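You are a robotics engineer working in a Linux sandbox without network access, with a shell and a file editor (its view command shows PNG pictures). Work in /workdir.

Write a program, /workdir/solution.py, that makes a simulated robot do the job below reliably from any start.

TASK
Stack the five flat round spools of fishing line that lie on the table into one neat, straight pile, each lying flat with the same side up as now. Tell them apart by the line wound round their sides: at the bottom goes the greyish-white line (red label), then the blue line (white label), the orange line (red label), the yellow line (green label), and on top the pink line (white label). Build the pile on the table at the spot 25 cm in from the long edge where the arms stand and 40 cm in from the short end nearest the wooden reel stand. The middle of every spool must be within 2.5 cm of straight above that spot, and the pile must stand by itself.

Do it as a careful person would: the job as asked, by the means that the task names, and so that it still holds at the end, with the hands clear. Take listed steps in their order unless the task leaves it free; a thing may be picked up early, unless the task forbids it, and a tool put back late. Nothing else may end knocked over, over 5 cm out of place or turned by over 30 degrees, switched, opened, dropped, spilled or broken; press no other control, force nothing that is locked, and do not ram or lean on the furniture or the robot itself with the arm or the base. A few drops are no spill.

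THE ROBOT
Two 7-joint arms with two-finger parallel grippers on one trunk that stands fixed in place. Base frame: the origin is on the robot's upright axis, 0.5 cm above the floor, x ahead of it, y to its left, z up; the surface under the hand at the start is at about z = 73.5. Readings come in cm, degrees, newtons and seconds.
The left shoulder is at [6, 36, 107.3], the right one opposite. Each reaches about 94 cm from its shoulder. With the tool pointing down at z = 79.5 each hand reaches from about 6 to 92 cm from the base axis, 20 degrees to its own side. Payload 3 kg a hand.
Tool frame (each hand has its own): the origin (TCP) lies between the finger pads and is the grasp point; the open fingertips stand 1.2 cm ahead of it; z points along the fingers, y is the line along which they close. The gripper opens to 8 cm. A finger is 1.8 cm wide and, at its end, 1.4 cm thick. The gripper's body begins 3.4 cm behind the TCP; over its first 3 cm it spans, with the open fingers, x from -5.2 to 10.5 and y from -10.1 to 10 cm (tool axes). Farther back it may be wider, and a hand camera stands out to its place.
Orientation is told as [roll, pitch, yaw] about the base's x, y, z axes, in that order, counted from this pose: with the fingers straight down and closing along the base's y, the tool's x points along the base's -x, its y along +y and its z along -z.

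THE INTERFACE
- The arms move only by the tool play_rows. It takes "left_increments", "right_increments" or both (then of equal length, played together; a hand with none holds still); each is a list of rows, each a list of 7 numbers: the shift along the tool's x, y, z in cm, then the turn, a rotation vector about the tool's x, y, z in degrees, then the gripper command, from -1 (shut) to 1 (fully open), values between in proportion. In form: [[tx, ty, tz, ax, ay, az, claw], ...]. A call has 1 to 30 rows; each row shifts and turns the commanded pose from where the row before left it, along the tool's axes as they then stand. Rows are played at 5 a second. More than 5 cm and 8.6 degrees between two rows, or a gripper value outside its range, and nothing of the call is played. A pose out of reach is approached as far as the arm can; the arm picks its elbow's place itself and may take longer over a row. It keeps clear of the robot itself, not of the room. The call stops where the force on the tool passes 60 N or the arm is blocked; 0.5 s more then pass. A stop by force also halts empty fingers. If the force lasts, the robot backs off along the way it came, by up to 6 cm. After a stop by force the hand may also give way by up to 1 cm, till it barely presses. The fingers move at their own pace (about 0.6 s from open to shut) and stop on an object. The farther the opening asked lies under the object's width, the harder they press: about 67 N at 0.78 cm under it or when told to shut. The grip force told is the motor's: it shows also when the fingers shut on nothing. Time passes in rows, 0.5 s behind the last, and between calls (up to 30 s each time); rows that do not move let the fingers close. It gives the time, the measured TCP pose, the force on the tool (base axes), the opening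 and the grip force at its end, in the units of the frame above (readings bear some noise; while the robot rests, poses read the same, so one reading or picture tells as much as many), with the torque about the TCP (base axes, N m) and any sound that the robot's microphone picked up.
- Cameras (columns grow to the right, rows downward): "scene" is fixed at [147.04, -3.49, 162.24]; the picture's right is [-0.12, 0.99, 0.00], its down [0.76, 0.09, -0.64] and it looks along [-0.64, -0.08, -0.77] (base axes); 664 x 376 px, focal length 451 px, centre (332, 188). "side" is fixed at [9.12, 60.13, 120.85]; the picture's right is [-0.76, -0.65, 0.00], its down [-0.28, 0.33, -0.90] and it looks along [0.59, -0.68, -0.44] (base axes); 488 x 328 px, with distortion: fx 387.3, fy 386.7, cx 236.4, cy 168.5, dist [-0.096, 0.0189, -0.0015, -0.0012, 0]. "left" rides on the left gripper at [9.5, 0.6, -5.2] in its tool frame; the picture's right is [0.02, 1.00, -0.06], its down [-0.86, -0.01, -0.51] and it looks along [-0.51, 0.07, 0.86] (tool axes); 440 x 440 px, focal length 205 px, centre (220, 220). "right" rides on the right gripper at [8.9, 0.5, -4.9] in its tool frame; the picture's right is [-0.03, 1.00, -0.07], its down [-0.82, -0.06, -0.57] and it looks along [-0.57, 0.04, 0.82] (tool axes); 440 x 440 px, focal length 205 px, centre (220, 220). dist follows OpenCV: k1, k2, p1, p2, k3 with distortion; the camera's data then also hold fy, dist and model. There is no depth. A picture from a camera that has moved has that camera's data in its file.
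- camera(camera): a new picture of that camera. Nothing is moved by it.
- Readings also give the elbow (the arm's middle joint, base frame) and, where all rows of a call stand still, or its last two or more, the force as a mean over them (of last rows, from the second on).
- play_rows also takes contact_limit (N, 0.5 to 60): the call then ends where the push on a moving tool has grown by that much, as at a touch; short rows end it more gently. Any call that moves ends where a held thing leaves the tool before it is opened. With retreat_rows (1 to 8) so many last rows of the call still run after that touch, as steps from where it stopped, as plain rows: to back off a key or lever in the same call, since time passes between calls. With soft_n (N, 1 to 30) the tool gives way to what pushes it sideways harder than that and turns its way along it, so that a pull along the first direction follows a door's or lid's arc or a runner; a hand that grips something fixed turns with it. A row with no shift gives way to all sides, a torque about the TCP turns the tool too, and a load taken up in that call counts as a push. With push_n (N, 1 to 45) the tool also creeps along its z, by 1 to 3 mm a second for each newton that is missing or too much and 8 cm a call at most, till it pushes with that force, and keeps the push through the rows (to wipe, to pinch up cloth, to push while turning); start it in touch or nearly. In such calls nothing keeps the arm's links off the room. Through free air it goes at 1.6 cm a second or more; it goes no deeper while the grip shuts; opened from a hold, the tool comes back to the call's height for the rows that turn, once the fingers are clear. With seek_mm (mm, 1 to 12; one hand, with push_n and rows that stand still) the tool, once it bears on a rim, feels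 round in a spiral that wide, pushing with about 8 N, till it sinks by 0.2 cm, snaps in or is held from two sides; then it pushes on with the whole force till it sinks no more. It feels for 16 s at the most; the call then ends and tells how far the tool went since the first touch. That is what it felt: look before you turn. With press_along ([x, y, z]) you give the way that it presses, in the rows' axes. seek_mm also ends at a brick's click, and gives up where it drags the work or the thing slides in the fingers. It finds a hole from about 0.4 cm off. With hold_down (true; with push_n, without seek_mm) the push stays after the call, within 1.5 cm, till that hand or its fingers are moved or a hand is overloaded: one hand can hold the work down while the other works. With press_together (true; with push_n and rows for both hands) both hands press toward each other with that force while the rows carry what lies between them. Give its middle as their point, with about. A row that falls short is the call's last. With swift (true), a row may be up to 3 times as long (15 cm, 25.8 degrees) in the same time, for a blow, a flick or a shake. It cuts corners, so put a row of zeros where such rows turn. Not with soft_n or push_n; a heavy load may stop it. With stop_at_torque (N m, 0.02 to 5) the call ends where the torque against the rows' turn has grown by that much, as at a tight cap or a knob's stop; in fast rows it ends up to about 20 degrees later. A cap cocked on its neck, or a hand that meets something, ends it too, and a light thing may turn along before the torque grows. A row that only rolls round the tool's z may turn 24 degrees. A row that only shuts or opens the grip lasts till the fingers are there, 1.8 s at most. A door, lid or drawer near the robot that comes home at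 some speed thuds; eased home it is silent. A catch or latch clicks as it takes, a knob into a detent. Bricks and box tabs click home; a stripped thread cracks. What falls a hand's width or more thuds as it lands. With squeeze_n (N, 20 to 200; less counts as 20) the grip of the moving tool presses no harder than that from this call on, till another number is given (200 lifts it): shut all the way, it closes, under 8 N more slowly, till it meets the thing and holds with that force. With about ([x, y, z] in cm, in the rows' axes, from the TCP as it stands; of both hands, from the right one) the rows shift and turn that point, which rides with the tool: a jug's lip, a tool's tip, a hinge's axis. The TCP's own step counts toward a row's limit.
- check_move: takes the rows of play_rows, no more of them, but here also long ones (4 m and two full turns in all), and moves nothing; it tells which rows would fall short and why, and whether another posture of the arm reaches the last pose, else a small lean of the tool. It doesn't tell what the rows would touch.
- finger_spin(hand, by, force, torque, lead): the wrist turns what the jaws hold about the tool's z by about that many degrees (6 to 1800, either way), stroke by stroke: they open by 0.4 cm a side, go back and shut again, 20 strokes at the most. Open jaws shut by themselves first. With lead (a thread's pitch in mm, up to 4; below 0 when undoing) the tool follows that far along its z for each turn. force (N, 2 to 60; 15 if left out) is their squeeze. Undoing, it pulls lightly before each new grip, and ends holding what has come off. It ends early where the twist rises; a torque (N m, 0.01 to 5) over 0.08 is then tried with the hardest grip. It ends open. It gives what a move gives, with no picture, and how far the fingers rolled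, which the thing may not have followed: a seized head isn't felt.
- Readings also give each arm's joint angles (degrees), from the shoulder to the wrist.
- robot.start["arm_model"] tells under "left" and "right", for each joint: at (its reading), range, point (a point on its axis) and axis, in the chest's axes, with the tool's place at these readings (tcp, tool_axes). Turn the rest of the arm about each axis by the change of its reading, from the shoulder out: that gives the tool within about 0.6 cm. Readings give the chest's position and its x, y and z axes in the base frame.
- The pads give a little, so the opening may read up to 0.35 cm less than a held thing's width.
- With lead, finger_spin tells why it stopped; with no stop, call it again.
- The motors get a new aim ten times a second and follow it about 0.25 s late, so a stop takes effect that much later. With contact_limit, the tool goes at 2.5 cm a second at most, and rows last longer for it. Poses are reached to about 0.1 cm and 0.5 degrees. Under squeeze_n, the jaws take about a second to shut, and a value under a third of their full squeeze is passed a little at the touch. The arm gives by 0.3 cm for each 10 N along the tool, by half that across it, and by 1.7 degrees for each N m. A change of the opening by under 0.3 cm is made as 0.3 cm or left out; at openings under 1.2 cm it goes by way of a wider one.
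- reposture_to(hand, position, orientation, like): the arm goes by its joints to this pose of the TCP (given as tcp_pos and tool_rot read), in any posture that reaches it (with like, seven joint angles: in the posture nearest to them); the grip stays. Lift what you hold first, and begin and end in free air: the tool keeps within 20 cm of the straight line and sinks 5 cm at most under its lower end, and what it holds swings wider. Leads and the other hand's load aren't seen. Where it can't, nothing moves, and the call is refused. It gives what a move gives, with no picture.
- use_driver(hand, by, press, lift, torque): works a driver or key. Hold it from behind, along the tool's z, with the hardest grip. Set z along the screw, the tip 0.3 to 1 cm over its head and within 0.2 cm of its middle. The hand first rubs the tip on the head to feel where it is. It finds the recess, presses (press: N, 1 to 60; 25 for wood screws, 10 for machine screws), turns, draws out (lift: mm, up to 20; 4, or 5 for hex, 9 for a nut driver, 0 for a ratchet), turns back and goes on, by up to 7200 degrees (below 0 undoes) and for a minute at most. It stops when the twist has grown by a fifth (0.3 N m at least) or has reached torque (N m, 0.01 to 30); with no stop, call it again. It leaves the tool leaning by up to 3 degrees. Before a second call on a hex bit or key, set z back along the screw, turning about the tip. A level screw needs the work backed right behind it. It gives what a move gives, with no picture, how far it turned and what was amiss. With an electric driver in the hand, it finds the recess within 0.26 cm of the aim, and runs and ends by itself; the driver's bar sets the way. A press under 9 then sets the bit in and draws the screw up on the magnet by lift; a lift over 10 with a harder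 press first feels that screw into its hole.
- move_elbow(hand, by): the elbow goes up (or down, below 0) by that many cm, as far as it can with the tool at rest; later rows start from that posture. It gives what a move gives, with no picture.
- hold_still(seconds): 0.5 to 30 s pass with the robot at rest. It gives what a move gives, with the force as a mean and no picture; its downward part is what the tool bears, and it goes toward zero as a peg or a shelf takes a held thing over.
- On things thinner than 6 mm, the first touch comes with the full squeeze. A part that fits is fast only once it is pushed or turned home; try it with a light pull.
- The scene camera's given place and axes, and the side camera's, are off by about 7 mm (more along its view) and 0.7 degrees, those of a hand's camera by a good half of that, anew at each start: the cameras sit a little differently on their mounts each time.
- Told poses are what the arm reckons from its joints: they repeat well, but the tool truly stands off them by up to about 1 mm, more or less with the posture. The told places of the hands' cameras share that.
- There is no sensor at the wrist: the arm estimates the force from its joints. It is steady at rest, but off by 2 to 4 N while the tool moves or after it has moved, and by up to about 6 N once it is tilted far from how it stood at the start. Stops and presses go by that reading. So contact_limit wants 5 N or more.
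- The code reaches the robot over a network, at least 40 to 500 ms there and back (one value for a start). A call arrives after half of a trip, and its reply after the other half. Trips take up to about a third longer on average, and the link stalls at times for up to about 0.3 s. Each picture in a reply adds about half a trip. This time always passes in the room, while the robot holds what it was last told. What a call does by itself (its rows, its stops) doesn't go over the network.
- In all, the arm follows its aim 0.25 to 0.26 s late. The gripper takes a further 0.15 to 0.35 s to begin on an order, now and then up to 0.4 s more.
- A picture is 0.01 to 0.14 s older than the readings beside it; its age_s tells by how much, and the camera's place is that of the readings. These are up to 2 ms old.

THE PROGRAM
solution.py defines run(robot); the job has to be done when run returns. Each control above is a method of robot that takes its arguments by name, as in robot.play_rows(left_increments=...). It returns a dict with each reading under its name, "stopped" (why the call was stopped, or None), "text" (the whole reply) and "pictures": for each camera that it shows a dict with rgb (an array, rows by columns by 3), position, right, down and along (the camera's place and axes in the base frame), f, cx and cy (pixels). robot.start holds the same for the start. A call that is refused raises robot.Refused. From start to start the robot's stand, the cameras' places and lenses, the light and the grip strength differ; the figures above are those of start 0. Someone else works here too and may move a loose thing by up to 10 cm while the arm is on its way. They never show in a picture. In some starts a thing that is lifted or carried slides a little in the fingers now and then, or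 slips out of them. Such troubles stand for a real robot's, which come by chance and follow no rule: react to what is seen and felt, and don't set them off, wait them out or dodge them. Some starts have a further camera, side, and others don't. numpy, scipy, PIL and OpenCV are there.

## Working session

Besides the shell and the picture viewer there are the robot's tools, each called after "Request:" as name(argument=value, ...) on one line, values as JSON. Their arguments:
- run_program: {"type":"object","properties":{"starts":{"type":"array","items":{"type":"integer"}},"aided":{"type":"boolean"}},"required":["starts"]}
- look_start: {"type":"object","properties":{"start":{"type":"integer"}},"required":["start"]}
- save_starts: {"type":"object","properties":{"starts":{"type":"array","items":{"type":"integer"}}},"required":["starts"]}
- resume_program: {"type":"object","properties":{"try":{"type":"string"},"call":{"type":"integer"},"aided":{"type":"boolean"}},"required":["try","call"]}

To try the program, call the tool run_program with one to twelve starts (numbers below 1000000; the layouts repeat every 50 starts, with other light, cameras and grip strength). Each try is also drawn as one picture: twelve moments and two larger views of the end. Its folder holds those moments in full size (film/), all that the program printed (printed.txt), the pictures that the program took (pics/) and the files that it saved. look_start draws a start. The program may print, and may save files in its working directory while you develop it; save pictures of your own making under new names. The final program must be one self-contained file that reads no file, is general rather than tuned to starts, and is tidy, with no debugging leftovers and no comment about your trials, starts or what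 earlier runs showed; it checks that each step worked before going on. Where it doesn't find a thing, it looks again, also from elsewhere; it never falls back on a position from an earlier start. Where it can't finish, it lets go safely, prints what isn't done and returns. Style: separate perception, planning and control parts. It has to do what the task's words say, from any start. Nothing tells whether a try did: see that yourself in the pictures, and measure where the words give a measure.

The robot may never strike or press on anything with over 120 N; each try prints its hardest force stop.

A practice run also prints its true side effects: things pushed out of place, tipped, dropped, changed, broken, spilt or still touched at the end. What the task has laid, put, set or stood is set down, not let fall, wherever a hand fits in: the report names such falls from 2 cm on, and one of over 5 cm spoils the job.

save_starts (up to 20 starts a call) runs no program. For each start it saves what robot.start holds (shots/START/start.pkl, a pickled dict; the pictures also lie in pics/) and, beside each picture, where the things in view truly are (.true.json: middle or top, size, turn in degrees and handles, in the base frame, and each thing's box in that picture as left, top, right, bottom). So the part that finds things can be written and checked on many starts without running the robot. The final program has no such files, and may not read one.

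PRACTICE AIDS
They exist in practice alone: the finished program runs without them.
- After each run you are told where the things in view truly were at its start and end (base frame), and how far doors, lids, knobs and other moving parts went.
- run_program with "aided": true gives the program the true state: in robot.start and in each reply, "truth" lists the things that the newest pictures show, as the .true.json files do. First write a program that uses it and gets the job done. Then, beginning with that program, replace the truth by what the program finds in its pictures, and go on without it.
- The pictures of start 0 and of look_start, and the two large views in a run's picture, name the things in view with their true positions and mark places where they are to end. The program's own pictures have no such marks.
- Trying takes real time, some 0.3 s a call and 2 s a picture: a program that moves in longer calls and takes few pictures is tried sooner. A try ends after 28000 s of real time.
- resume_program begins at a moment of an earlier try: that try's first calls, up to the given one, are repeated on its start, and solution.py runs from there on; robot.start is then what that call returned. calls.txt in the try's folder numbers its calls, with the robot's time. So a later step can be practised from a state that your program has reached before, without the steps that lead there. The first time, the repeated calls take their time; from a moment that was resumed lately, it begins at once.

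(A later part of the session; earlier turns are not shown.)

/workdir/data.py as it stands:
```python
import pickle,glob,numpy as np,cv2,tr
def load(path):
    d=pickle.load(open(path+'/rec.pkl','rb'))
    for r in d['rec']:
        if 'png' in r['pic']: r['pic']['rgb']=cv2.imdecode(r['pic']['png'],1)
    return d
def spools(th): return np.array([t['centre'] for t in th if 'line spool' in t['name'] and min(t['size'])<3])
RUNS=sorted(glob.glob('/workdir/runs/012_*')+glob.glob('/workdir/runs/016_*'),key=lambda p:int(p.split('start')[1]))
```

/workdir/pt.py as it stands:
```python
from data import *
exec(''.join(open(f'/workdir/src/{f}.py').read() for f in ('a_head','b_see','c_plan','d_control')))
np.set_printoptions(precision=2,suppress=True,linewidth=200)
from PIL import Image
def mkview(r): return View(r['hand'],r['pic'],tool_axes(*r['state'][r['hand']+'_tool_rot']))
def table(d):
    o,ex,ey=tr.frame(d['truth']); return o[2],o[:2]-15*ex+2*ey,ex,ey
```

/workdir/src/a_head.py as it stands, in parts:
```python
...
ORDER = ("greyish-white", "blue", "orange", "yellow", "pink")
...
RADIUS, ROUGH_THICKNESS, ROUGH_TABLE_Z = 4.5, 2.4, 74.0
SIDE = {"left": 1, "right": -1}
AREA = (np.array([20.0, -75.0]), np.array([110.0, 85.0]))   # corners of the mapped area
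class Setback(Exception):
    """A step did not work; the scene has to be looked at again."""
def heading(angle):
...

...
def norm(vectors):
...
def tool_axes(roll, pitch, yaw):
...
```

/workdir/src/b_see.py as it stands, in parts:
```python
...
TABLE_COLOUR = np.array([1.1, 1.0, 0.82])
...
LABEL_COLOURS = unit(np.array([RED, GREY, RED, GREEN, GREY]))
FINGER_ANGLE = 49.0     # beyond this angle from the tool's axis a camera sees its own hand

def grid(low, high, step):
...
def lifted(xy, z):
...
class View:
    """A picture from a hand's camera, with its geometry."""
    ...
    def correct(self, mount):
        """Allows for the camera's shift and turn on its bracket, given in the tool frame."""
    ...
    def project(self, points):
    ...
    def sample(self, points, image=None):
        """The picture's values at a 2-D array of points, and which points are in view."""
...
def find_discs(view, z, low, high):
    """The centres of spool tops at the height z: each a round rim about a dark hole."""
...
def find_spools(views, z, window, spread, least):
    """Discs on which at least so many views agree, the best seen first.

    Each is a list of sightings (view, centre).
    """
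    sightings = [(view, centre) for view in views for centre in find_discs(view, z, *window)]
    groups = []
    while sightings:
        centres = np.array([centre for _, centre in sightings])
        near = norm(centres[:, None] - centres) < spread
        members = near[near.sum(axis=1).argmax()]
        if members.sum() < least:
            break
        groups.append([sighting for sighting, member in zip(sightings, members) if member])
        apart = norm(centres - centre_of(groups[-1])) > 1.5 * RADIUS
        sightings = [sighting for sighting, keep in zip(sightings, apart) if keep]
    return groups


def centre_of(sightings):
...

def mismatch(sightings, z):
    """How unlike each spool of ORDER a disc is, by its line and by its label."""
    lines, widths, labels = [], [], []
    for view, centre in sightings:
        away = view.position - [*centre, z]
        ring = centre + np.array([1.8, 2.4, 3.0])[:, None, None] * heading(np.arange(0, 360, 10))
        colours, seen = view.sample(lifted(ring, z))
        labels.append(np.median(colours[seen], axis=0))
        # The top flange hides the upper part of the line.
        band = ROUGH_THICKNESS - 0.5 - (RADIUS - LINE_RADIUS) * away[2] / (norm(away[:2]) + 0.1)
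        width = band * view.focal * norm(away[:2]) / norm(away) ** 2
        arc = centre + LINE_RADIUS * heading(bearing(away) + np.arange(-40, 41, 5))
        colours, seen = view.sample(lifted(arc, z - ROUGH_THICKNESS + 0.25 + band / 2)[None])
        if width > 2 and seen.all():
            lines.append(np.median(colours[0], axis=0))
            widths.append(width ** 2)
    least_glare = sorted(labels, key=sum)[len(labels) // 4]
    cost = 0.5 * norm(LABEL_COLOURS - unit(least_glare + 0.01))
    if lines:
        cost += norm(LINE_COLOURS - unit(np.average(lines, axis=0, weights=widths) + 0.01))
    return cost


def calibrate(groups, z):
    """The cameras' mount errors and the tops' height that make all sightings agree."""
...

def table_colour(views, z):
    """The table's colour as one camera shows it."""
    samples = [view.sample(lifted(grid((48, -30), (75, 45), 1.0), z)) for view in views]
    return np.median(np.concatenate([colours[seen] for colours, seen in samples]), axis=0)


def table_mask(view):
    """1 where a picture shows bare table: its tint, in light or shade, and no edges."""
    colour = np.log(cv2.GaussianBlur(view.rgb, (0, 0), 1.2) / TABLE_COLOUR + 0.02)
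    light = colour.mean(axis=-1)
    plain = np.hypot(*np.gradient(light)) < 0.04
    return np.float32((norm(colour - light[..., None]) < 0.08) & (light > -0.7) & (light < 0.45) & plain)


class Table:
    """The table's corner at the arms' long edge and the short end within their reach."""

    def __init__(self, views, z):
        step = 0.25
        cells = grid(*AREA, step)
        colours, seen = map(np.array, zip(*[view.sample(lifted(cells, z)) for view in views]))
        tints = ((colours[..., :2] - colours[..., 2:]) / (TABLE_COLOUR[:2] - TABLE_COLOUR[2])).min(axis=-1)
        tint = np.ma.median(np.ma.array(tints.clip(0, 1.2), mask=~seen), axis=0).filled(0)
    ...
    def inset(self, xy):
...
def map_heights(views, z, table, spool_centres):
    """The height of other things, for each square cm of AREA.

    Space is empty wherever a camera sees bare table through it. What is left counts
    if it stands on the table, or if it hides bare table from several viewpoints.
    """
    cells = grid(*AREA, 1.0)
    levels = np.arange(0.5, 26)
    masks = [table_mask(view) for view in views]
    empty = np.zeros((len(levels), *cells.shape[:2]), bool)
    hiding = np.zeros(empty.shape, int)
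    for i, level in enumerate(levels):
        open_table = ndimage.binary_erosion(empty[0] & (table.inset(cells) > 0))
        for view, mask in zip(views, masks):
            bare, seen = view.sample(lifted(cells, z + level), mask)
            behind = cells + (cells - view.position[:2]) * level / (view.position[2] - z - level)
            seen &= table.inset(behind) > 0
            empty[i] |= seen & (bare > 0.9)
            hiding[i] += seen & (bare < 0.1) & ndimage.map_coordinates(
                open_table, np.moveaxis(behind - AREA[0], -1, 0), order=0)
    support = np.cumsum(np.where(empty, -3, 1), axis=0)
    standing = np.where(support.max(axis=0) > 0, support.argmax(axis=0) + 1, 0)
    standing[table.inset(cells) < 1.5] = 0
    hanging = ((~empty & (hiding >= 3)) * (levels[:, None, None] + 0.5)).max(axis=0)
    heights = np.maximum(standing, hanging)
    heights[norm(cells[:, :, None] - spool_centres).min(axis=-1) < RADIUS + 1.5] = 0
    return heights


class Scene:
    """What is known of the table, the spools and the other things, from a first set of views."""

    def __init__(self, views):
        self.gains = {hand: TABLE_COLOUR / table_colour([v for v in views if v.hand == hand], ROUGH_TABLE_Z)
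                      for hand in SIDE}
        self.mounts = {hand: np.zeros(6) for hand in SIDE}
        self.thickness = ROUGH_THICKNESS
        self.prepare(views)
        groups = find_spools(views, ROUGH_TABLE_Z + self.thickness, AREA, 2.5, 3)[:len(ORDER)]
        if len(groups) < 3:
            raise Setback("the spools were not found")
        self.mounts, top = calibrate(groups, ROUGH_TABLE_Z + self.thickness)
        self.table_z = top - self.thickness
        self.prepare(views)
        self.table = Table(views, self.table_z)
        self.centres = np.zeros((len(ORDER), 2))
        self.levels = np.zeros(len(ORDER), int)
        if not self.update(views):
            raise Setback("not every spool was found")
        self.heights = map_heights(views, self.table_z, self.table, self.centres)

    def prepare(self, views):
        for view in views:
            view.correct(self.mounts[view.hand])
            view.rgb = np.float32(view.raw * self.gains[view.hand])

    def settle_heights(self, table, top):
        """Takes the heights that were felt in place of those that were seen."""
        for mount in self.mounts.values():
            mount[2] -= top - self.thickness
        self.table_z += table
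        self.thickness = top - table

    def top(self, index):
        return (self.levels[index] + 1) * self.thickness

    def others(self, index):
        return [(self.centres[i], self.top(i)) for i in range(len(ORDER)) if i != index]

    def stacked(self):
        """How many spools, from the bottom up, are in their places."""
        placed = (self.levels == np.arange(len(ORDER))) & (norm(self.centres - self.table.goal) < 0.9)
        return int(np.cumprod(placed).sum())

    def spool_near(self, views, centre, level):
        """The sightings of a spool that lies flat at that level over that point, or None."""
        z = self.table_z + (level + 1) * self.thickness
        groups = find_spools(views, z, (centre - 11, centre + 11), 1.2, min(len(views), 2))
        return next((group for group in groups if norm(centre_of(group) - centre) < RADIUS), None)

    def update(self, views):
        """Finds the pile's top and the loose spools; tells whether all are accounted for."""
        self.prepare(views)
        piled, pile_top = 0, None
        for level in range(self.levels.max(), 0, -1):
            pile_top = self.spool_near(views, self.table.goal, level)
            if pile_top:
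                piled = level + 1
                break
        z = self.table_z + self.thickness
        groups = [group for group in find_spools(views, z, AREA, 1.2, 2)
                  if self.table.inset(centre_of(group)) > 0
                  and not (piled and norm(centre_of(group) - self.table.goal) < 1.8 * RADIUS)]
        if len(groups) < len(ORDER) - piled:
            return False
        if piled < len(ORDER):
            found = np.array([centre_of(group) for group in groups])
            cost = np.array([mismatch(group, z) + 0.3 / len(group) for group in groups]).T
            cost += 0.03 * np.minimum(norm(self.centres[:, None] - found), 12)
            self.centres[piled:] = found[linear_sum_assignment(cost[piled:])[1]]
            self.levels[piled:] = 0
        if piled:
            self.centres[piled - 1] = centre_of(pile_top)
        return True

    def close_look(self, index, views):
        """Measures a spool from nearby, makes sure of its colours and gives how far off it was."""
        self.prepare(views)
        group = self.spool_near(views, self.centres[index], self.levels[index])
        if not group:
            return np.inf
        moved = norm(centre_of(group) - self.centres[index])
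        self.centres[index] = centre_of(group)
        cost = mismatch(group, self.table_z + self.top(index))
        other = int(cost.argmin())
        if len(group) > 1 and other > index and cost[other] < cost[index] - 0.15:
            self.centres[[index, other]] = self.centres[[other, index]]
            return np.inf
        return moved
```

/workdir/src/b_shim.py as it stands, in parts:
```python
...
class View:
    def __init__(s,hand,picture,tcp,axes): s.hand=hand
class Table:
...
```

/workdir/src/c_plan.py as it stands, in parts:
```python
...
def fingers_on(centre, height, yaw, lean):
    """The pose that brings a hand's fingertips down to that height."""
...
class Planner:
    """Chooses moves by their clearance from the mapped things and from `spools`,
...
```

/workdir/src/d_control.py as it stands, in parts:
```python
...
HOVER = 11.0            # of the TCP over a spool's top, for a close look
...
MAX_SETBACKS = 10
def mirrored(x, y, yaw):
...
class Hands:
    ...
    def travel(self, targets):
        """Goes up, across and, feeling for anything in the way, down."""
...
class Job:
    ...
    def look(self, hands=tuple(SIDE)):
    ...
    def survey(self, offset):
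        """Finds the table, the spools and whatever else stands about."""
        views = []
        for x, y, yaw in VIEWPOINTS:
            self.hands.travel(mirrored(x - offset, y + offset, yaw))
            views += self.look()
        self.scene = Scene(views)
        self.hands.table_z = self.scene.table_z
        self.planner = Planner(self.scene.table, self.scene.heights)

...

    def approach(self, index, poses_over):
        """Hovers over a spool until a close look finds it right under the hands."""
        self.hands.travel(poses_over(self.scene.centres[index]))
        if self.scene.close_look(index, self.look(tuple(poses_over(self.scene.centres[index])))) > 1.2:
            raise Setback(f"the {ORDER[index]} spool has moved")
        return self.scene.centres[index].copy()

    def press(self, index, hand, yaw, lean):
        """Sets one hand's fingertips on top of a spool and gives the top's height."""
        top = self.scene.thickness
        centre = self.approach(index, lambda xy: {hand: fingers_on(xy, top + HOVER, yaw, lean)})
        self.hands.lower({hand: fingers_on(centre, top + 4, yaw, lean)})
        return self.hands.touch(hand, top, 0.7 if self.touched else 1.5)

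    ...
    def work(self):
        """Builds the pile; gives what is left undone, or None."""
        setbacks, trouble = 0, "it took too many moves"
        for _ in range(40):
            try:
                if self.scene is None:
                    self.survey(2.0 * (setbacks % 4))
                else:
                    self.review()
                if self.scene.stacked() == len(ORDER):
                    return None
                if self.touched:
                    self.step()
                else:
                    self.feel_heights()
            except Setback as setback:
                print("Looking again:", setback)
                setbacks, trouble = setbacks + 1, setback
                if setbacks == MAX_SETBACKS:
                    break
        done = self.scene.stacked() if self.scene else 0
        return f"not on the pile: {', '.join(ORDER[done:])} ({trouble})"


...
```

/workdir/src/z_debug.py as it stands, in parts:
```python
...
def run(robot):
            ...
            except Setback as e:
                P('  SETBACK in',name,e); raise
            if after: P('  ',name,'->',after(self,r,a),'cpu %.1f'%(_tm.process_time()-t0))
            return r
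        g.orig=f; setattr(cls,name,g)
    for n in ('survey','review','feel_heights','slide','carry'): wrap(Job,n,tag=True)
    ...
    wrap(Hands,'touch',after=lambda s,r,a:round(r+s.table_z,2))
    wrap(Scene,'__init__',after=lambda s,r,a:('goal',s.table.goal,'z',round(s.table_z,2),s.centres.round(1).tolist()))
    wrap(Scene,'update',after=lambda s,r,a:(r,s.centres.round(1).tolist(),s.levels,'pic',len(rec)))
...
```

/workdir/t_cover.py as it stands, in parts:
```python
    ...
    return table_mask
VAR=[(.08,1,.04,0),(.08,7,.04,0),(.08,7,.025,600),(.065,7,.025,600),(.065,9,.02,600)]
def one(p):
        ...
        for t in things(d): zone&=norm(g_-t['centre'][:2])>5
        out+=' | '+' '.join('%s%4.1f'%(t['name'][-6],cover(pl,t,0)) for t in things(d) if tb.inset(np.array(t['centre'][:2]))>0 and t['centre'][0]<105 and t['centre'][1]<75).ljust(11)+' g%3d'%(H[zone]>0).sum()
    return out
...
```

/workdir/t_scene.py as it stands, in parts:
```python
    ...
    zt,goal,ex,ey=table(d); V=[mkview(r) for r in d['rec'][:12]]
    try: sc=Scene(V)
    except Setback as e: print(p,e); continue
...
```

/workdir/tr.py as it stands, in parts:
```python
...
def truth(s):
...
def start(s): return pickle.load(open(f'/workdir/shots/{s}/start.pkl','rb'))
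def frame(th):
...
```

```bash
cd /workdir && python3 - <<'EOF'
s=open('t_cover.py').read()
s=s.replace("VAR=[(.08,1,.04,0),(.08,7,.04,0),(.08,7,.025,600),(.065,7,.025,600),(.065,9,.02,600)]","VAR=[(.07,7,.04,600),(.07,7,.032,600),(.07,7,.025,600),(.055,7,.03,600)]")
s=s.replace("' g%3d'%(H[zone]>0).sum()","' g%3d h%d d%.1f'%((H[zone]>0).sum(),H[zone].max(),np.max(norm(g_[zone&(H>0)][:,None]-sp).min(1),initial=0))").replace('Pool(4)','Pool(2)')
open('t_cover.py','w').write(s)
EOF
python3 t_cover.py
```

```text
  0 | i 1.8       g  0 h0 d0.0 | i 0.3       g  5 h1 d6.5 | i 0.3       g 20 h6 d6.6 | i 0.3       g  9 h4 d6.5
  3 | b 0.5 i-0.2 g  2 h1 d6.1 | b 0.5 i-0.2 g  5 h2 d6.2 | b 0.1 i-0.2 g 20 h3 d6.7 | b 0.5 i-0.2 g  7 h2 d6.6
  8 | i 0.9       g  0 h0 d0.0 | i 0.9       g  4 h1 d6.2 | i 0.9       g 15 h2 d6.6 | i 0.9       g  5 h1 d6.4
  9 | b 0.5 i 0.2 g  0 h0 d0.0 | b 0.4 i 0.2 g  1 h1 d6.1 | b 0.2 i 0.2 g 12 h2 d6.2 | b 0.2 i 0.2 g  2 h1 d6.1
 12 | b 0.2 i 1.3 g  1 h1 d6.0 | b 0.2 i 0.6 g 11 h1 d6.5 | b 0.2 i 0.6 g 24 h5 d6.6 | b 0.2 i 0.5 g 29 h26 d20.7
 13 | b 0.2 i 1.4 g  0 h0 d0.0 | b 0.1 i 1.3 g  8 h1 d6.4 | b 0.1 i 0.7 g 16 h2 d6.7 | b 0.1 i 0.3 g 10 h1 d6.4
 16 | i 1.8 b 0.3 g  2 h1 d6.2 | i 1.0 b 0.2 g 12 h1 d6.5 | i 0.0 b 0.1 g 23 h3 d6.7 | i 0.0 b 0.1 g 16 h2 d6.7
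 21 | b 0.4       g  1 h2 d6.1 | b 0.3       g  3 h2 d6.1 | b 0.3       g 22 h3 d6.8 | b 0.3       g  4 h2 d6.3
 24 | i 0.9 b 1.0 g  0 h0 d0.0 | i 0.4 b 0.3 g  5 h26 d22.3 | i-0.3 b 0.3 g 12 h26 d22.3 | i 0.4 b 0.3 g  6 h26 d22.3
 27 | b 0.1 i 0.5 g  0 h0 d0.0 | b 0.1 i 0.5 g  0 h0 d0.0 | b 0.1 i 0.1 g 10 h1 d6.4 | b 0.1 i 0.5 g  3 h1 d6.1
 39 | i 1.3       g  5 h4 d6.8 | i 0.3       g 11 h7 d6.8 | i 0.3       g 29 h8 d7.6 | i 0.3       g 16 h8 d6.8
 46 | i 1.0 b 0.0 g  1 h3 d6.1 | i 0.9 b 0.0 g  4 h3 d6.2 | i 0.1 b-0.1 g 20 h5 d16.8 | i 0.6 b 0.0 g  4 h3 d6.2
```

```bash
cd /workdir && cat > t_moved.py <<'EOF'
import pickle,glob,numpy as np
for p in sorted(glob.glob('runs/0*/rec.pkl')):
    d=pickle.load(open(p,'rb'))
    rec=d['rec'] if isinstance(d,dict) else d
    first={}; mv={}
    for r in rec:
        th=r.get('truth') or []
        names=[t['name'] for t in th]
        for t in th:
            if 'centre' not in t or ('line spool' in t['name'] and min(t['size'])<3): continue
            k=(t['name'],tuple(t.get('size',())))
            if names.count(t['name'])>1: continue
            first.setdefault(k,np.array(t['centre']))
            dd=np.linalg.norm(first[k]-t['centre'])
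            if dd>0.5: mv[t['name']]=round(dd,1)
    print(p.split('/')[1],mv,end='; ')
EOF
python3 t_moved.py
```

```text
007_start0 {'fishing float': np.float64(28.4)}; 007_start1 {}; 007_start11 {}; 007_start16 {}; 007_start2 {'fishing float': np.float64(26.0)}; 007_start21 {'water bottle': np.float64(2.7), 'lid': np.float64(2.7)}; 007_start31 {}; 007_start45 {'fishing float': np.float64(29.3)}; 007_start5 {}; 007_start6 {}; 007_start7 {}; 007_start8 {}; 012_start0 {'fishing float': np.float64(28.4)}; 012_start3 {'fishing float': np.float64(26.7)}; 016_start12 {}; 016_start13 {'fishing float': np.float64(28.4)}; 016_start16 {'fishing float': np.float64(26.8), 'big sinker': np.float64(3.9)}; 016_start21 {'fishing float': np.float64(28.7)}; 016_start24 {'fishing float': np.float64(27.8)}; 016_start27 {'fishing float': np.float64(26.5)}; 016_start39 {'fishing float': np.float64(27.2)}; 016_start46 {'fishing float': np.float64(28.2)}; 016_start8 {'fishing float': np.float64(27.4)}; 016_start9 {'fishing float': np.float64(29.4)}; 
```

```bash
cd /workdir && python3 - <<'EOF'
s=open('src/b_see.py').read()
a=s.index('def table_mask'); b=s.index('class Table:')
s=s[:a]+'''def table_mask(view):
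    """1 where a picture shows bare table: a large, even stretch of its tint, in light or shade."""
    colour = np.log(cv2.GaussianBlur(view.rgb, (0, 0), 1.2) / TABLE_COLOUR + 0.02)
    light = colour.mean(axis=-1)
    alike = (norm(colour - light[..., None]) < 0.075) & (light > -0.7) & (light < 0.45)
    even = np.hypot(*np.gradient(light)) < 0.032
    patches, _ = ndimage.label(ndimage.binary_opening(alike & even, iterations=3))
    return np.float32((patches > 0) & (np.bincount(patches.ravel())[patches] > 600))


'''+s[b:]
s=s.replace("< RADIUS + 1.5] = 0","< RADIUS + SHADOW_WIDTH] = 0")
s=s.replace("FINGER_ANGLE = 49.0 ","SHADOW_WIDTH = 2.5      # of the shade round a spool's foot\nFINGER_ANGLE = 49.0 ")
a=s.index('class Scene:')
s=s[:a]+'''class Scene:
    """What is known of the cameras, the table and the spools; begins with a round of views."""

    def __init__(self, views):
        self.gains = {hand: TABLE_COLOUR / table_colour([view for view in views if view.hand == hand])
                      for hand in SIDE}
        self.mounts = {hand: np.zeros(6) for hand in SIDE}
        self.thickness = ROUGH_THICKNESS
        self.prepare(views)
        groups = find_spools(views, ROUGH_TABLE_Z + self.thickness, AREA, 2.5, 3)[:len(ORDER)]
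        if len(groups) < 3:
            raise Setback("the spools were not found")
        self.mounts, top = calibrate(groups, ROUGH_TABLE_Z + self.thickness)
        self.table_z = top - self.thickness
        self.prepare(views)
        self.table = Table(views, self.table_z)
        self.centres = np.zeros((len(ORDER), 2))
        self.levels = np.zeros(len(ORDER), int)

    def prepare(self, views):
        for view in views:
            view.correct(self.mounts[view.hand])
            view.rgb = np.float32(view.raw * self.gains[view.hand])

    def settle_heights(self, table, top):
        """Takes the heights that were felt in place of those that were seen."""
        for mount in self.mounts.values():
            mount[2] -= top - self.thickness
        self.table_z += table
        self.thickness = top - table

    def top(self, index):
        return (self.levels[index] + 1) * self.thickness

    def others(self, index):
        return [(self.centres[i], self.top(i)) for i in range(len(ORDER)) if i != index]

    def stacked(self):
        """How many spools, from the bottom up, are in their places."""
        placed = (self.levels == np.arange(len(ORDER))) & (norm(self.centres - self.table.goal) < 0.9)
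        return int(np.cumprod(placed).sum())

    def spool_near(self, views, centre, level):
        """The sightings of a spool that lies flat at that level over that point, if any."""
        z = self.table_z + (level + 1) * self.thickness
        groups = find_spools(views, z, (centre - 11, centre + 11), 1.2, min(len(views), 2))
        return next((group for group in groups if norm(centre_of(group) - centre) < RADIUS), [])

    def update(self, views):
        """Finds the pile's top and the loose spools; tells whether all are accounted for."""
        self.prepare(views)
        tops = [self.spool_near(views, self.table.goal, level) for level in range(len(ORDER))]
        level = int(np.argmax([agreement(top) for top in tops]))
        piled = level + 1 if level else 0
        z = self.table_z + self.thickness
        groups = [group for group in find_spools(views, z, AREA, 1.2, 2)
                  if self.table.inset(centre_of(group)) > 0
                  and not (piled and norm(centre_of(group) - self.table.goal) < 1.8 * RADIUS)]
        if len(groups) < len(ORDER) - piled:
            return False
        if piled < len(ORDER):
            found = np.array([centre_of(group) for group in groups])
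            cost = np.array([mismatch(group, z) + 0.3 / len(group) for group in groups]).T
            cost += 0.03 * np.minimum(norm(self.centres[:, None] - found), 12)
            self.centres[piled:] = found[linear_sum_assignment(cost[piled:])[1]]
        if piled:
            self.centres[level] = centre_of(tops[level])
        self.levels = np.array([i if i < piled else 0 for i in range(len(ORDER))])
        return True

    def close_look(self, index, views):
        """Measures a spool from nearby, makes sure of its colours and gives how far off it was."""
        self.prepare(views)
        group = self.spool_near(views, self.centres[index], self.levels[index])
        if not group:
            return np.inf
        moved = norm(centre_of(group) - self.centres[index])
        self.centres[index] = centre_of(group)
        cost = mismatch(group, self.table_z + self.top(index))
        other = int(cost.argmin())
        if len(group) > 1 and other > index and cost[other] < cost[index] - 0.15:
            self.centres[[index, other]] = self.centres[[other, index]]
            return np.inf
        return moved

'''
s=s.replace('''def table_colour(views, z):
    """The table's colour as one camera shows it."""
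    samples = [view.sample(lifted(grid((48, -30), (75, 45), 1.0), z)) for view in views]''','''def table_colour(views):
    """The table's colour as one camera shows it."""
    samples = [view.sample(lifted(grid((48, -30), (75, 45), 1.0), ROUGH_TABLE_Z)) for view in views]''')
s=s.replace('''def mismatch(''','''def agreement(sightings):
    return sum(1 - norm(centre - centre_of(sightings)) for _, centre in sightings)


def mismatch(''')
open('src/b_see.py','w').write(s)

s=open('src/d_control.py').read()
a=s.index('        self.scene = Scene(views)'); b=s.index('    def approach')
s=s[:a]+'''        self.scene = scene = self.scene or Scene(views)
        self.hands.table_z = scene.table_z
        if not scene.update(views):
            raise Setback("not every spool can be seen lying flat")
        self.planner = Planner(scene.table, map_heights(views, scene.table_z, scene.table, scene.centres))

    def review(self):
        """Looks down on the pile and the loose spools; tells whether all were seen."""
        x, y = self.scene.table.goal
        self.hands.travel({hand: pose + [0, y, 0, 0, 0] for hand, pose in mirrored(x - 12, 18, 0).items()})
        return self.scene.update(self.look())

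'''+s[b:]
s=s.replace('''                if self.scene is None:
                    self.survey(2.0 * (setbacks % 4))
                else:
                    self.review()
''','''                if self.planner is None or not self.review():
                    self.survey(2.0 * (setbacks % 3))
''')
s=s.replace('''                if setbacks == MAX_SETBACKS:
                    break
''','''                if setbacks == MAX_SETBACKS:
                    break
                if setbacks % 2 == 0:
                    self.planner = None
''')
s=s.replace("fingers_on(xy, top + HOVER, yaw, lean)","fingers_on(xy, top + HOVER + 4, yaw, lean)")
open('src/d_control.py','w').write(s)

s=open('t_scene.py').read()
s=s.replace("try: sc=Scene(V)","try: sc=Scene(V); ok=sc.update(V); sc.heights=map_heights(V,sc.table_z,sc.table,sc.centres)")
open('t_scene.py','w').write(s)
EOF
cat > t_seq.py <<'EOF'
from pt import *
import sys,itertools
from multiprocessing import Pool
runs=[p for a in sys.argv[1:] for p in sorted(glob.glob('/workdir/runs/'+a))] or RUNS
def one(p):
    d=load(p); zt,goal,ex,ey=table(d); V=[mkview(r) for r in d['rec'][:12]]
    sc=Scene(V); sc.update(V); sc.settle_heights(zt-sc.table_z,zt+2.4-sc.table_z); sc.table.goal=goal
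    out=p.split('start')[1]+': '
    for (tag,t),rs in itertools.groupby(d['rec'][12:],key=lambda r:(r['tag'],r['state']['t'])):
        rs=list(rs); W=[mkview(r) for r in rs]; sp=np.concatenate([spools(r['truth']) for r in rs])
        def err(i): return norm(sp-[*sc.centres[i],zt+1.2+2.4*sc.levels[i]]).min()
        if tag=='review':
            ok=sc.update(W); out+=' R%s%.1f'%('' if ok else '!',max(err(i) for i in range(sc.levels.max(),5)))
        elif tag[-1].isdigit():
            i=int(tag[-1]); m=sc.close_look(i,W); g=sc.spool_near(W,sc.centres[i],sc.levels[i])
            c=mismatch(g,zt+sc.top(i)) if g else np.zeros(5); mg=np.delete(c,i).min()-c[i]
            out+=' %s%d(%.1f e%.1f m%.2f)'%(tag[0],i,m,err(i),mg)
            if tag[0]=='c' and m<1.2: sc.centres[i]=goal
    return out
print('\n'.join(Pool(2).map(one,runs)))
EOF
python3 t_seq.py
```

```text
0:  R0.1 c0(0.1 e0.1 m0.42) R0.1 c1(0.0 e0.1 m0.43) R0.1 s1(0.2 e0.2 m-0.29) R0.1 c1(0.1 e0.1 m0.43) R0.1 s2(0.3 e0.2 m-0.52) R0.1 c2(0.1 e0.1 m0.52) R0.1 c3(0.1 e0.1 m0.41) R0.1 s4(0.2 e0.1 m0.07) R!17.7 c4(inf e17.7 m0.00) R!17.7 c4(inf e17.7 m0.00) R0.0
3:  R0.2 s0(0.2 e0.1 m0.40) R0.2 c0(0.0 e0.1 m0.29) R0.2 s1(0.3 e0.1 m0.00) R0.1 c1(0.0 e0.1 m0.38) R0.1 s2(0.2 e0.1 m-0.52) R0.2 c2(0.1 e0.2 m0.41) R0.1 c3(0.0 e0.1 m0.39) R0.1 s4(0.3 e0.2 m0.07) R0.2 c4(0.2 e0.2 m0.42) R0.3 c4(0.1 e0.2 m0.41) R0.2
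8:  R!0.1 c0(0.1 e0.1 m0.40) R!16.8 s0(inf e16.8 m0.00) R!17.2 c0(inf e17.2 m0.00) R!0.2 s1(0.2 e0.2 m-0.27) R!10.4 c1(inf e10.4 m0.00) R0.2 s2(0.0 e0.1 m-0.52) R0.2 c2(0.1 e0.1 m0.37) R0.2 c3(0.2 e0.0 m0.40) R0.2 s4(0.3 e0.3 m0.07) R!19.1 c4(inf e19.1 m0.00) R0.1
9:  R0.2 s0(0.2 e0.2 m0.45) R0.2 c0(0.0 e0.2 m0.25) R0.2 c1(0.2 e0.2 m0.41) R0.1 s2(0.2 e0.1 m-0.52) R!19.4 c2(inf e19.4 m0.00) R0.1 s3(0.0 e0.1 m-0.20) R0.2 c3(0.1 e0.2 m0.37) R0.1 s4(0.0 e0.1 m0.08) R0.1 c4(0.1 e0.2 m0.41) R0.1
12:  R0.2 s0(0.0 e0.0 m0.43) R0.1 c0(0.1 e0.1 m0.25) R0.2 s1(0.3 e0.3 m-0.26) R0.1 c1(0.1 e0.1 m0.47) R0.1 s2(0.0 e0.1 m-0.52) R0.1 c2(0.1 e0.1 m0.43) R0.1 c3(0.1 e0.1 m0.39) R0.1 s4(0.2 e0.2 m0.07) R!17.8 c4(inf e17.8 m0.00) R0.1
13:  R!0.1 s0(0.0 e0.1 m0.41) R!11.4 c0(inf e11.4 m0.00) R!11.4 s1(0.2 e0.1 m0.00) R0.1 c1(0.2 e0.1 m0.45) R0.1 s2(0.0 e0.1 m-0.52) R0.1 c2(0.1 e0.1 m0.46) R0.1 c3(0.1 e0.0 m0.38) R0.1 s4(0.0 e0.1 m0.07) R!17.9 c4(inf e17.9 m0.00) R0.1
16:  R!0.2 c0(0.0 e0.0 m0.34) R!0.2 s1(0.2 e0.1 m-0.31) R0.1 c1(0.1 e0.0 m0.30) R0.1 s2(0.2 e0.1 m-0.06) R0.1 c2(0.1 e0.0 m0.46) R0.1 c3(0.1 e0.0 m0.38) R0.1 s4(0.0 e0.1 m0.07) R!19.0 c4(inf e19.0 m0.00) R0.1
21:  R!0.2 s0(0.0 e0.1 m0.28) R!11.1 c0(inf e11.1 m0.00) R!11.1 c0(inf e11.1 m0.00) R!11.1 c1(0.2 e0.1 m0.43) R!11.1 s2(0.0 e0.1 m-0.25) R!10.4 c2(inf e7.6 m0.00) R!20.7 c3(0.1 e0.1 m0.38) R0.1 s4(0.0 e0.1 m0.10) R!18.6 c4(inf e18.6 m0.00) R0.1
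24:  R!0.2 s0(0.2 e0.1 m0.41) R!7.4 c0(inf e7.4 m0.00) R!11.1 c1(0.2 e0.2 m0.35) R0.3 s2(0.3 e0.1 m-0.52) R!9.1 c2(inf e9.1 m0.00) R0.2 s3(0.2 e0.1 m-0.15) R0.2 c3(0.3 e0.1 m0.36) R0.2 s4(0.2 e0.0 m0.07) R0.3 c4(0.2 e0.1 m0.40) R0.2
27:  R!0.2 s0(0.2 e0.1 m0.39) R!12.0 c0(inf e12.0 m0.00) R!12.4 s1(0.0 e0.1 m-0.32) R!14.7 c1(inf e14.7 m0.00) R0.1 s2(0.0 e0.0 m-0.52) R0.1 c2(0.1 e0.1 m0.51) R0.1 s3(0.0 e0.1 m-0.11) R0.1 c3(0.1 e0.1 m0.36) R0.1 s4(0.2 e0.1 m0.00) R0.1 c4(0.2 e0.1 m0.39) R0.1
39:  R!0.3 s0(0.3 e0.3 m0.31) R!12.2 c0(inf e12.2 m0.00) R0.2 c1(0.1 e0.1 m0.48) R0.1 c1(0.1 e0.1 m0.49) R0.1 s2(0.2 e0.3 m-0.50) R!18.5 c2(inf e18.5 m0.00) R0.1 c3(0.2 e0.2 m0.41) R0.2 s4(0.0 e0.1 m0.07) R0.2 c4(0.3 e0.2 m0.43) R0.1 c3(inf e1.6 m0.00) R0.2 c4(0.0 e0.2 m0.41) R0.2
46:  R0.4 s0(0.2 e0.2 m0.45) R0.4 c0(0.1 e0.2 m0.22) R0.4 s1(0.3 e0.2 m-0.30) R0.1 c1(0.1 e0.2 m0.41) R0.1 s2(0.0 e0.1 m-0.48) R0.1 c2(0.1 e0.2 m0.38) R0.1 c3(0.1 e0.2 m0.38) R0.1 s4(0.3 e0.2 m0.06) R!17.9 c4(inf e17.9 m0.00) R0.1
```

```bash
cd /workdir && cat > t_rev.py <<'EOF'
from pt import *
import sys
P=pickle.load(open('/tmp/prep.pkl','rb')); tiles=[]
for s in sys.argv[1:]:
    p=[r for r in RUNS if r.endswith('start'+s)][0]
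    d=load(p); g,m,top=P[p]
    for r in [r for r in d['rec'] if r['tag']=='review'][:2]:
        v=mkview(r); v.rgb=np.float32(v.raw*g[v.hand]); v.correct(m[v.hand])
        im=np.uint8(np.clip(v.rgb*170,0,255))
        for c in find_discs(v,top,*AREA): cv2.circle(im,tuple(v.project(lifted(c,top)).astype(int).tolist()),4,(255,0,255),-1)
        tiles.append(im[:330])
Image.fromarray(np.vstack([np.hstack(tiles[i:i+4]) for i in range(0,len(tiles),4)])).save('/tmp/a.png')
EOF
python3 t_rev.py 8 21 24 13
```

```text
(no output)
```

View /tmp/a.png

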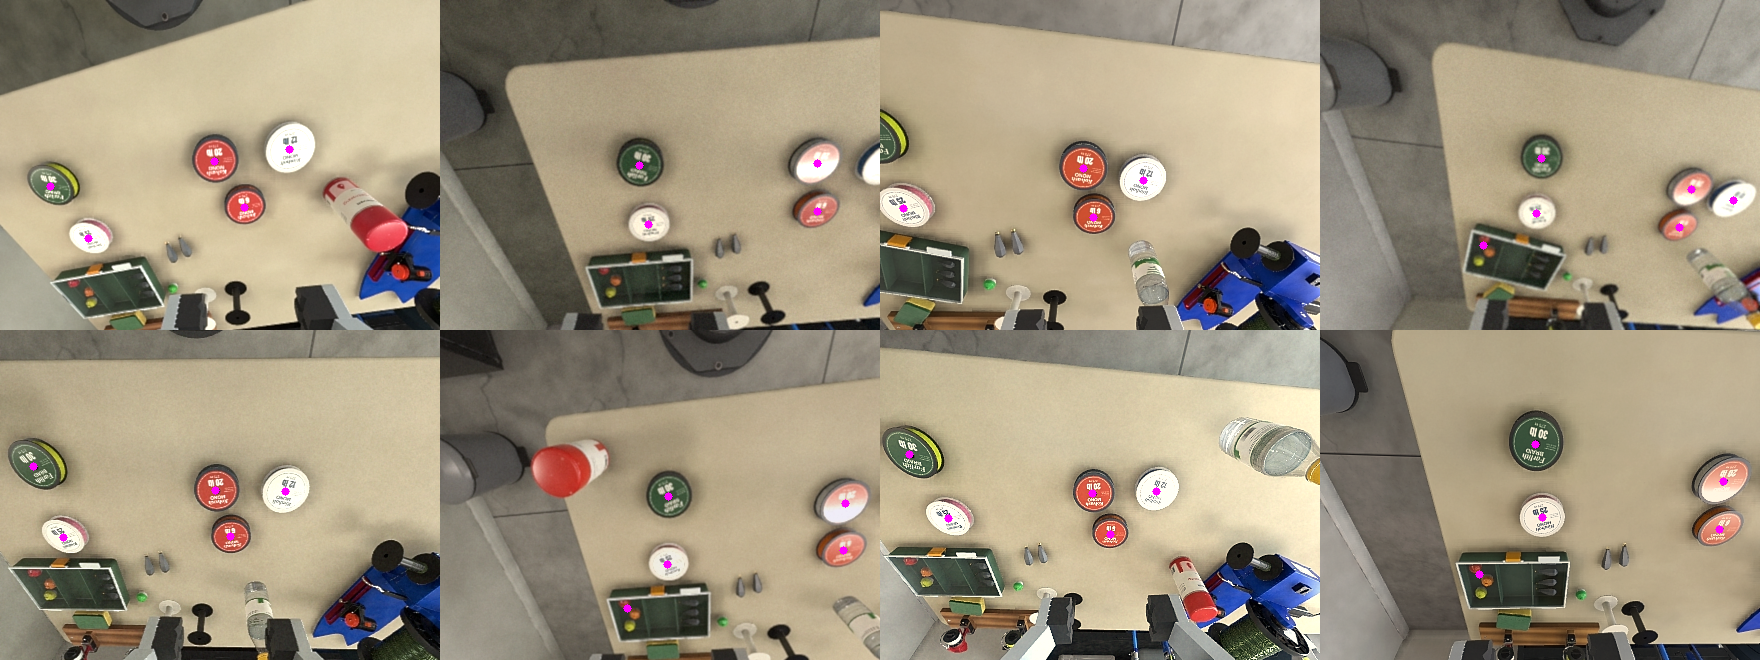

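```bash
cd /workdir && cat > t_ov.py <<'EOF'
from pt import *
res={}
for s in range(50):
    st=tr.start(s); th=tr.truth(s); o,ex,ey=tr.frame(th); goal=o[:2]-15*ex+2*ey; sp=spools(th)
    for dx,dy,yaw,oy in product((-12,-8,-4),(18,),(0,-20,-30,-45,-60),(0,4)):
        ok=np.ones(len(sp),bool)
        for h,pose in mirrored(goal[0]+dx,dy,yaw).items():
            pic=dict(st['pictures'][h]); A0=tool_axes(*st[h+'_tool_rot']); A=tool_axes(0,0,pose[3]); R=A@A0.T
            pic['position']=pose[:3]+[0,goal[1]+oy,o[2]]+R@(np.array(pic['position'])-st[h+'_tcp_pos'])
            for k in('right','down','along'): pic[k]=R@pic[k]
            v=View(h,pic,A); ok&=v.sample(lifted(sp[:,None,:2]+3*heading(np.arange(0,360,45)),o[2]+2.4))[1].all(1)
        res.setdefault((dx,dy,yaw,oy),[]).append(ok.all())
for k,v in res.items(): print(k,sum(v),end='; ')
EOF
python3 t_ov.py
```

```text
(-12, 18, 0, 0) 6; (-12, 18, 0, 4) 9; (-12, 18, -20, 0) 47; (-12, 18, -20, 4) 49; (-12, 18, -30, 0) 29; (-12, 18, -30, 4) 41; (-12, 18, -45, 0) 0; (-12, 18, -45, 4) 0; (-12, 18, -60, 0) 0; (-12, 18, -60, 4) 0; (-8, 18, 0, 0) 1; (-8, 18, 0, 4) 2; (-8, 18, -20, 0) 39; (-8, 18, -20, 4) 42; (-8, 18, -30, 0) 50; (-8, 18, -30, 4) 50; (-8, 18, -45, 0) 2; (-8, 18, -45, 4) 2; (-8, 18, -60, 0) 0; (-8, 18, -60, 4) 0; (-4, 18, 0, 0) 0; (-4, 18, 0, 4) 0; (-4, 18, -20, 0) 27; (-4, 18, -20, 4) 24; (-4, 18, -30, 0) 47; (-4, 18, -30, 4) 47; (-4, 18, -45, 0) 39; (-4, 18, -45, 4) 42; (-4, 18, -60, 0) 0; (-4, 18, -60, 4) 0; 
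```

```bash
cd /workdir && python3 - <<'EOF'
s=open('src/b_see.py').read()
old=s[s.index("        groups = [group for group in find_spools(views, z, AREA, 1.2, 2)"):s.index("        if len(groups) < len(ORDER) - piled:")]
new='''        groups = []
        for group in find_spools(views, z, AREA, 1.2, 1):
            centre = centre_of(group)
            sure = len(group) > 1 or norm(self.centres - centre).min() < 1.5
            on_pile = piled and norm(centre - self.table.goal) < 1.8 * RADIUS
            if sure and not on_pile and self.table.inset(centre) > 0:
                groups.append(group)
'''
s=s.replace(old,new)
open('src/b_see.py','w').write(s)
s=open('src/d_control.py').read()
s=s.replace('''        self.hands.travel({hand: pose + [0, y, 0, 0, 0] for hand, pose in mirrored(x - 12, 18, 0).items()})
''','''        poses = mirrored(x - 8, 18, -30)
        self.hands.travel({hand: pose + [0, y, 0, 0, 0] for hand, pose in poses.items()})
''')
open('src/d_control.py','w').write(s)
s=open('src/z_debug.py').read()
s=s.replace("round(s.table_z,2),s.centres.round(1).tolist())","round(s.table_z,2),s.mounts)")
open('src/z_debug.py','w').write(s)
EOF
./build.sh debug; sed -i 's/def __init__(s,hand,picture,tcp,axes)/def __init__(s,hand,picture,axes)/' src/b_shim.py; (python3 simplan.py $(seq 0 24) > /tmp/sp1.txt & python3 simplan.py $(seq 25 49) > /tmp/sp2.txt; wait); grep -A5 -E "NONE|missing" /tmp/sp1.txt /tmp/sp2.txt; cat /tmp/sp1.txt /tmp/sp2.txt | grep -o "S(" | wc -l
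```

```text
189
```

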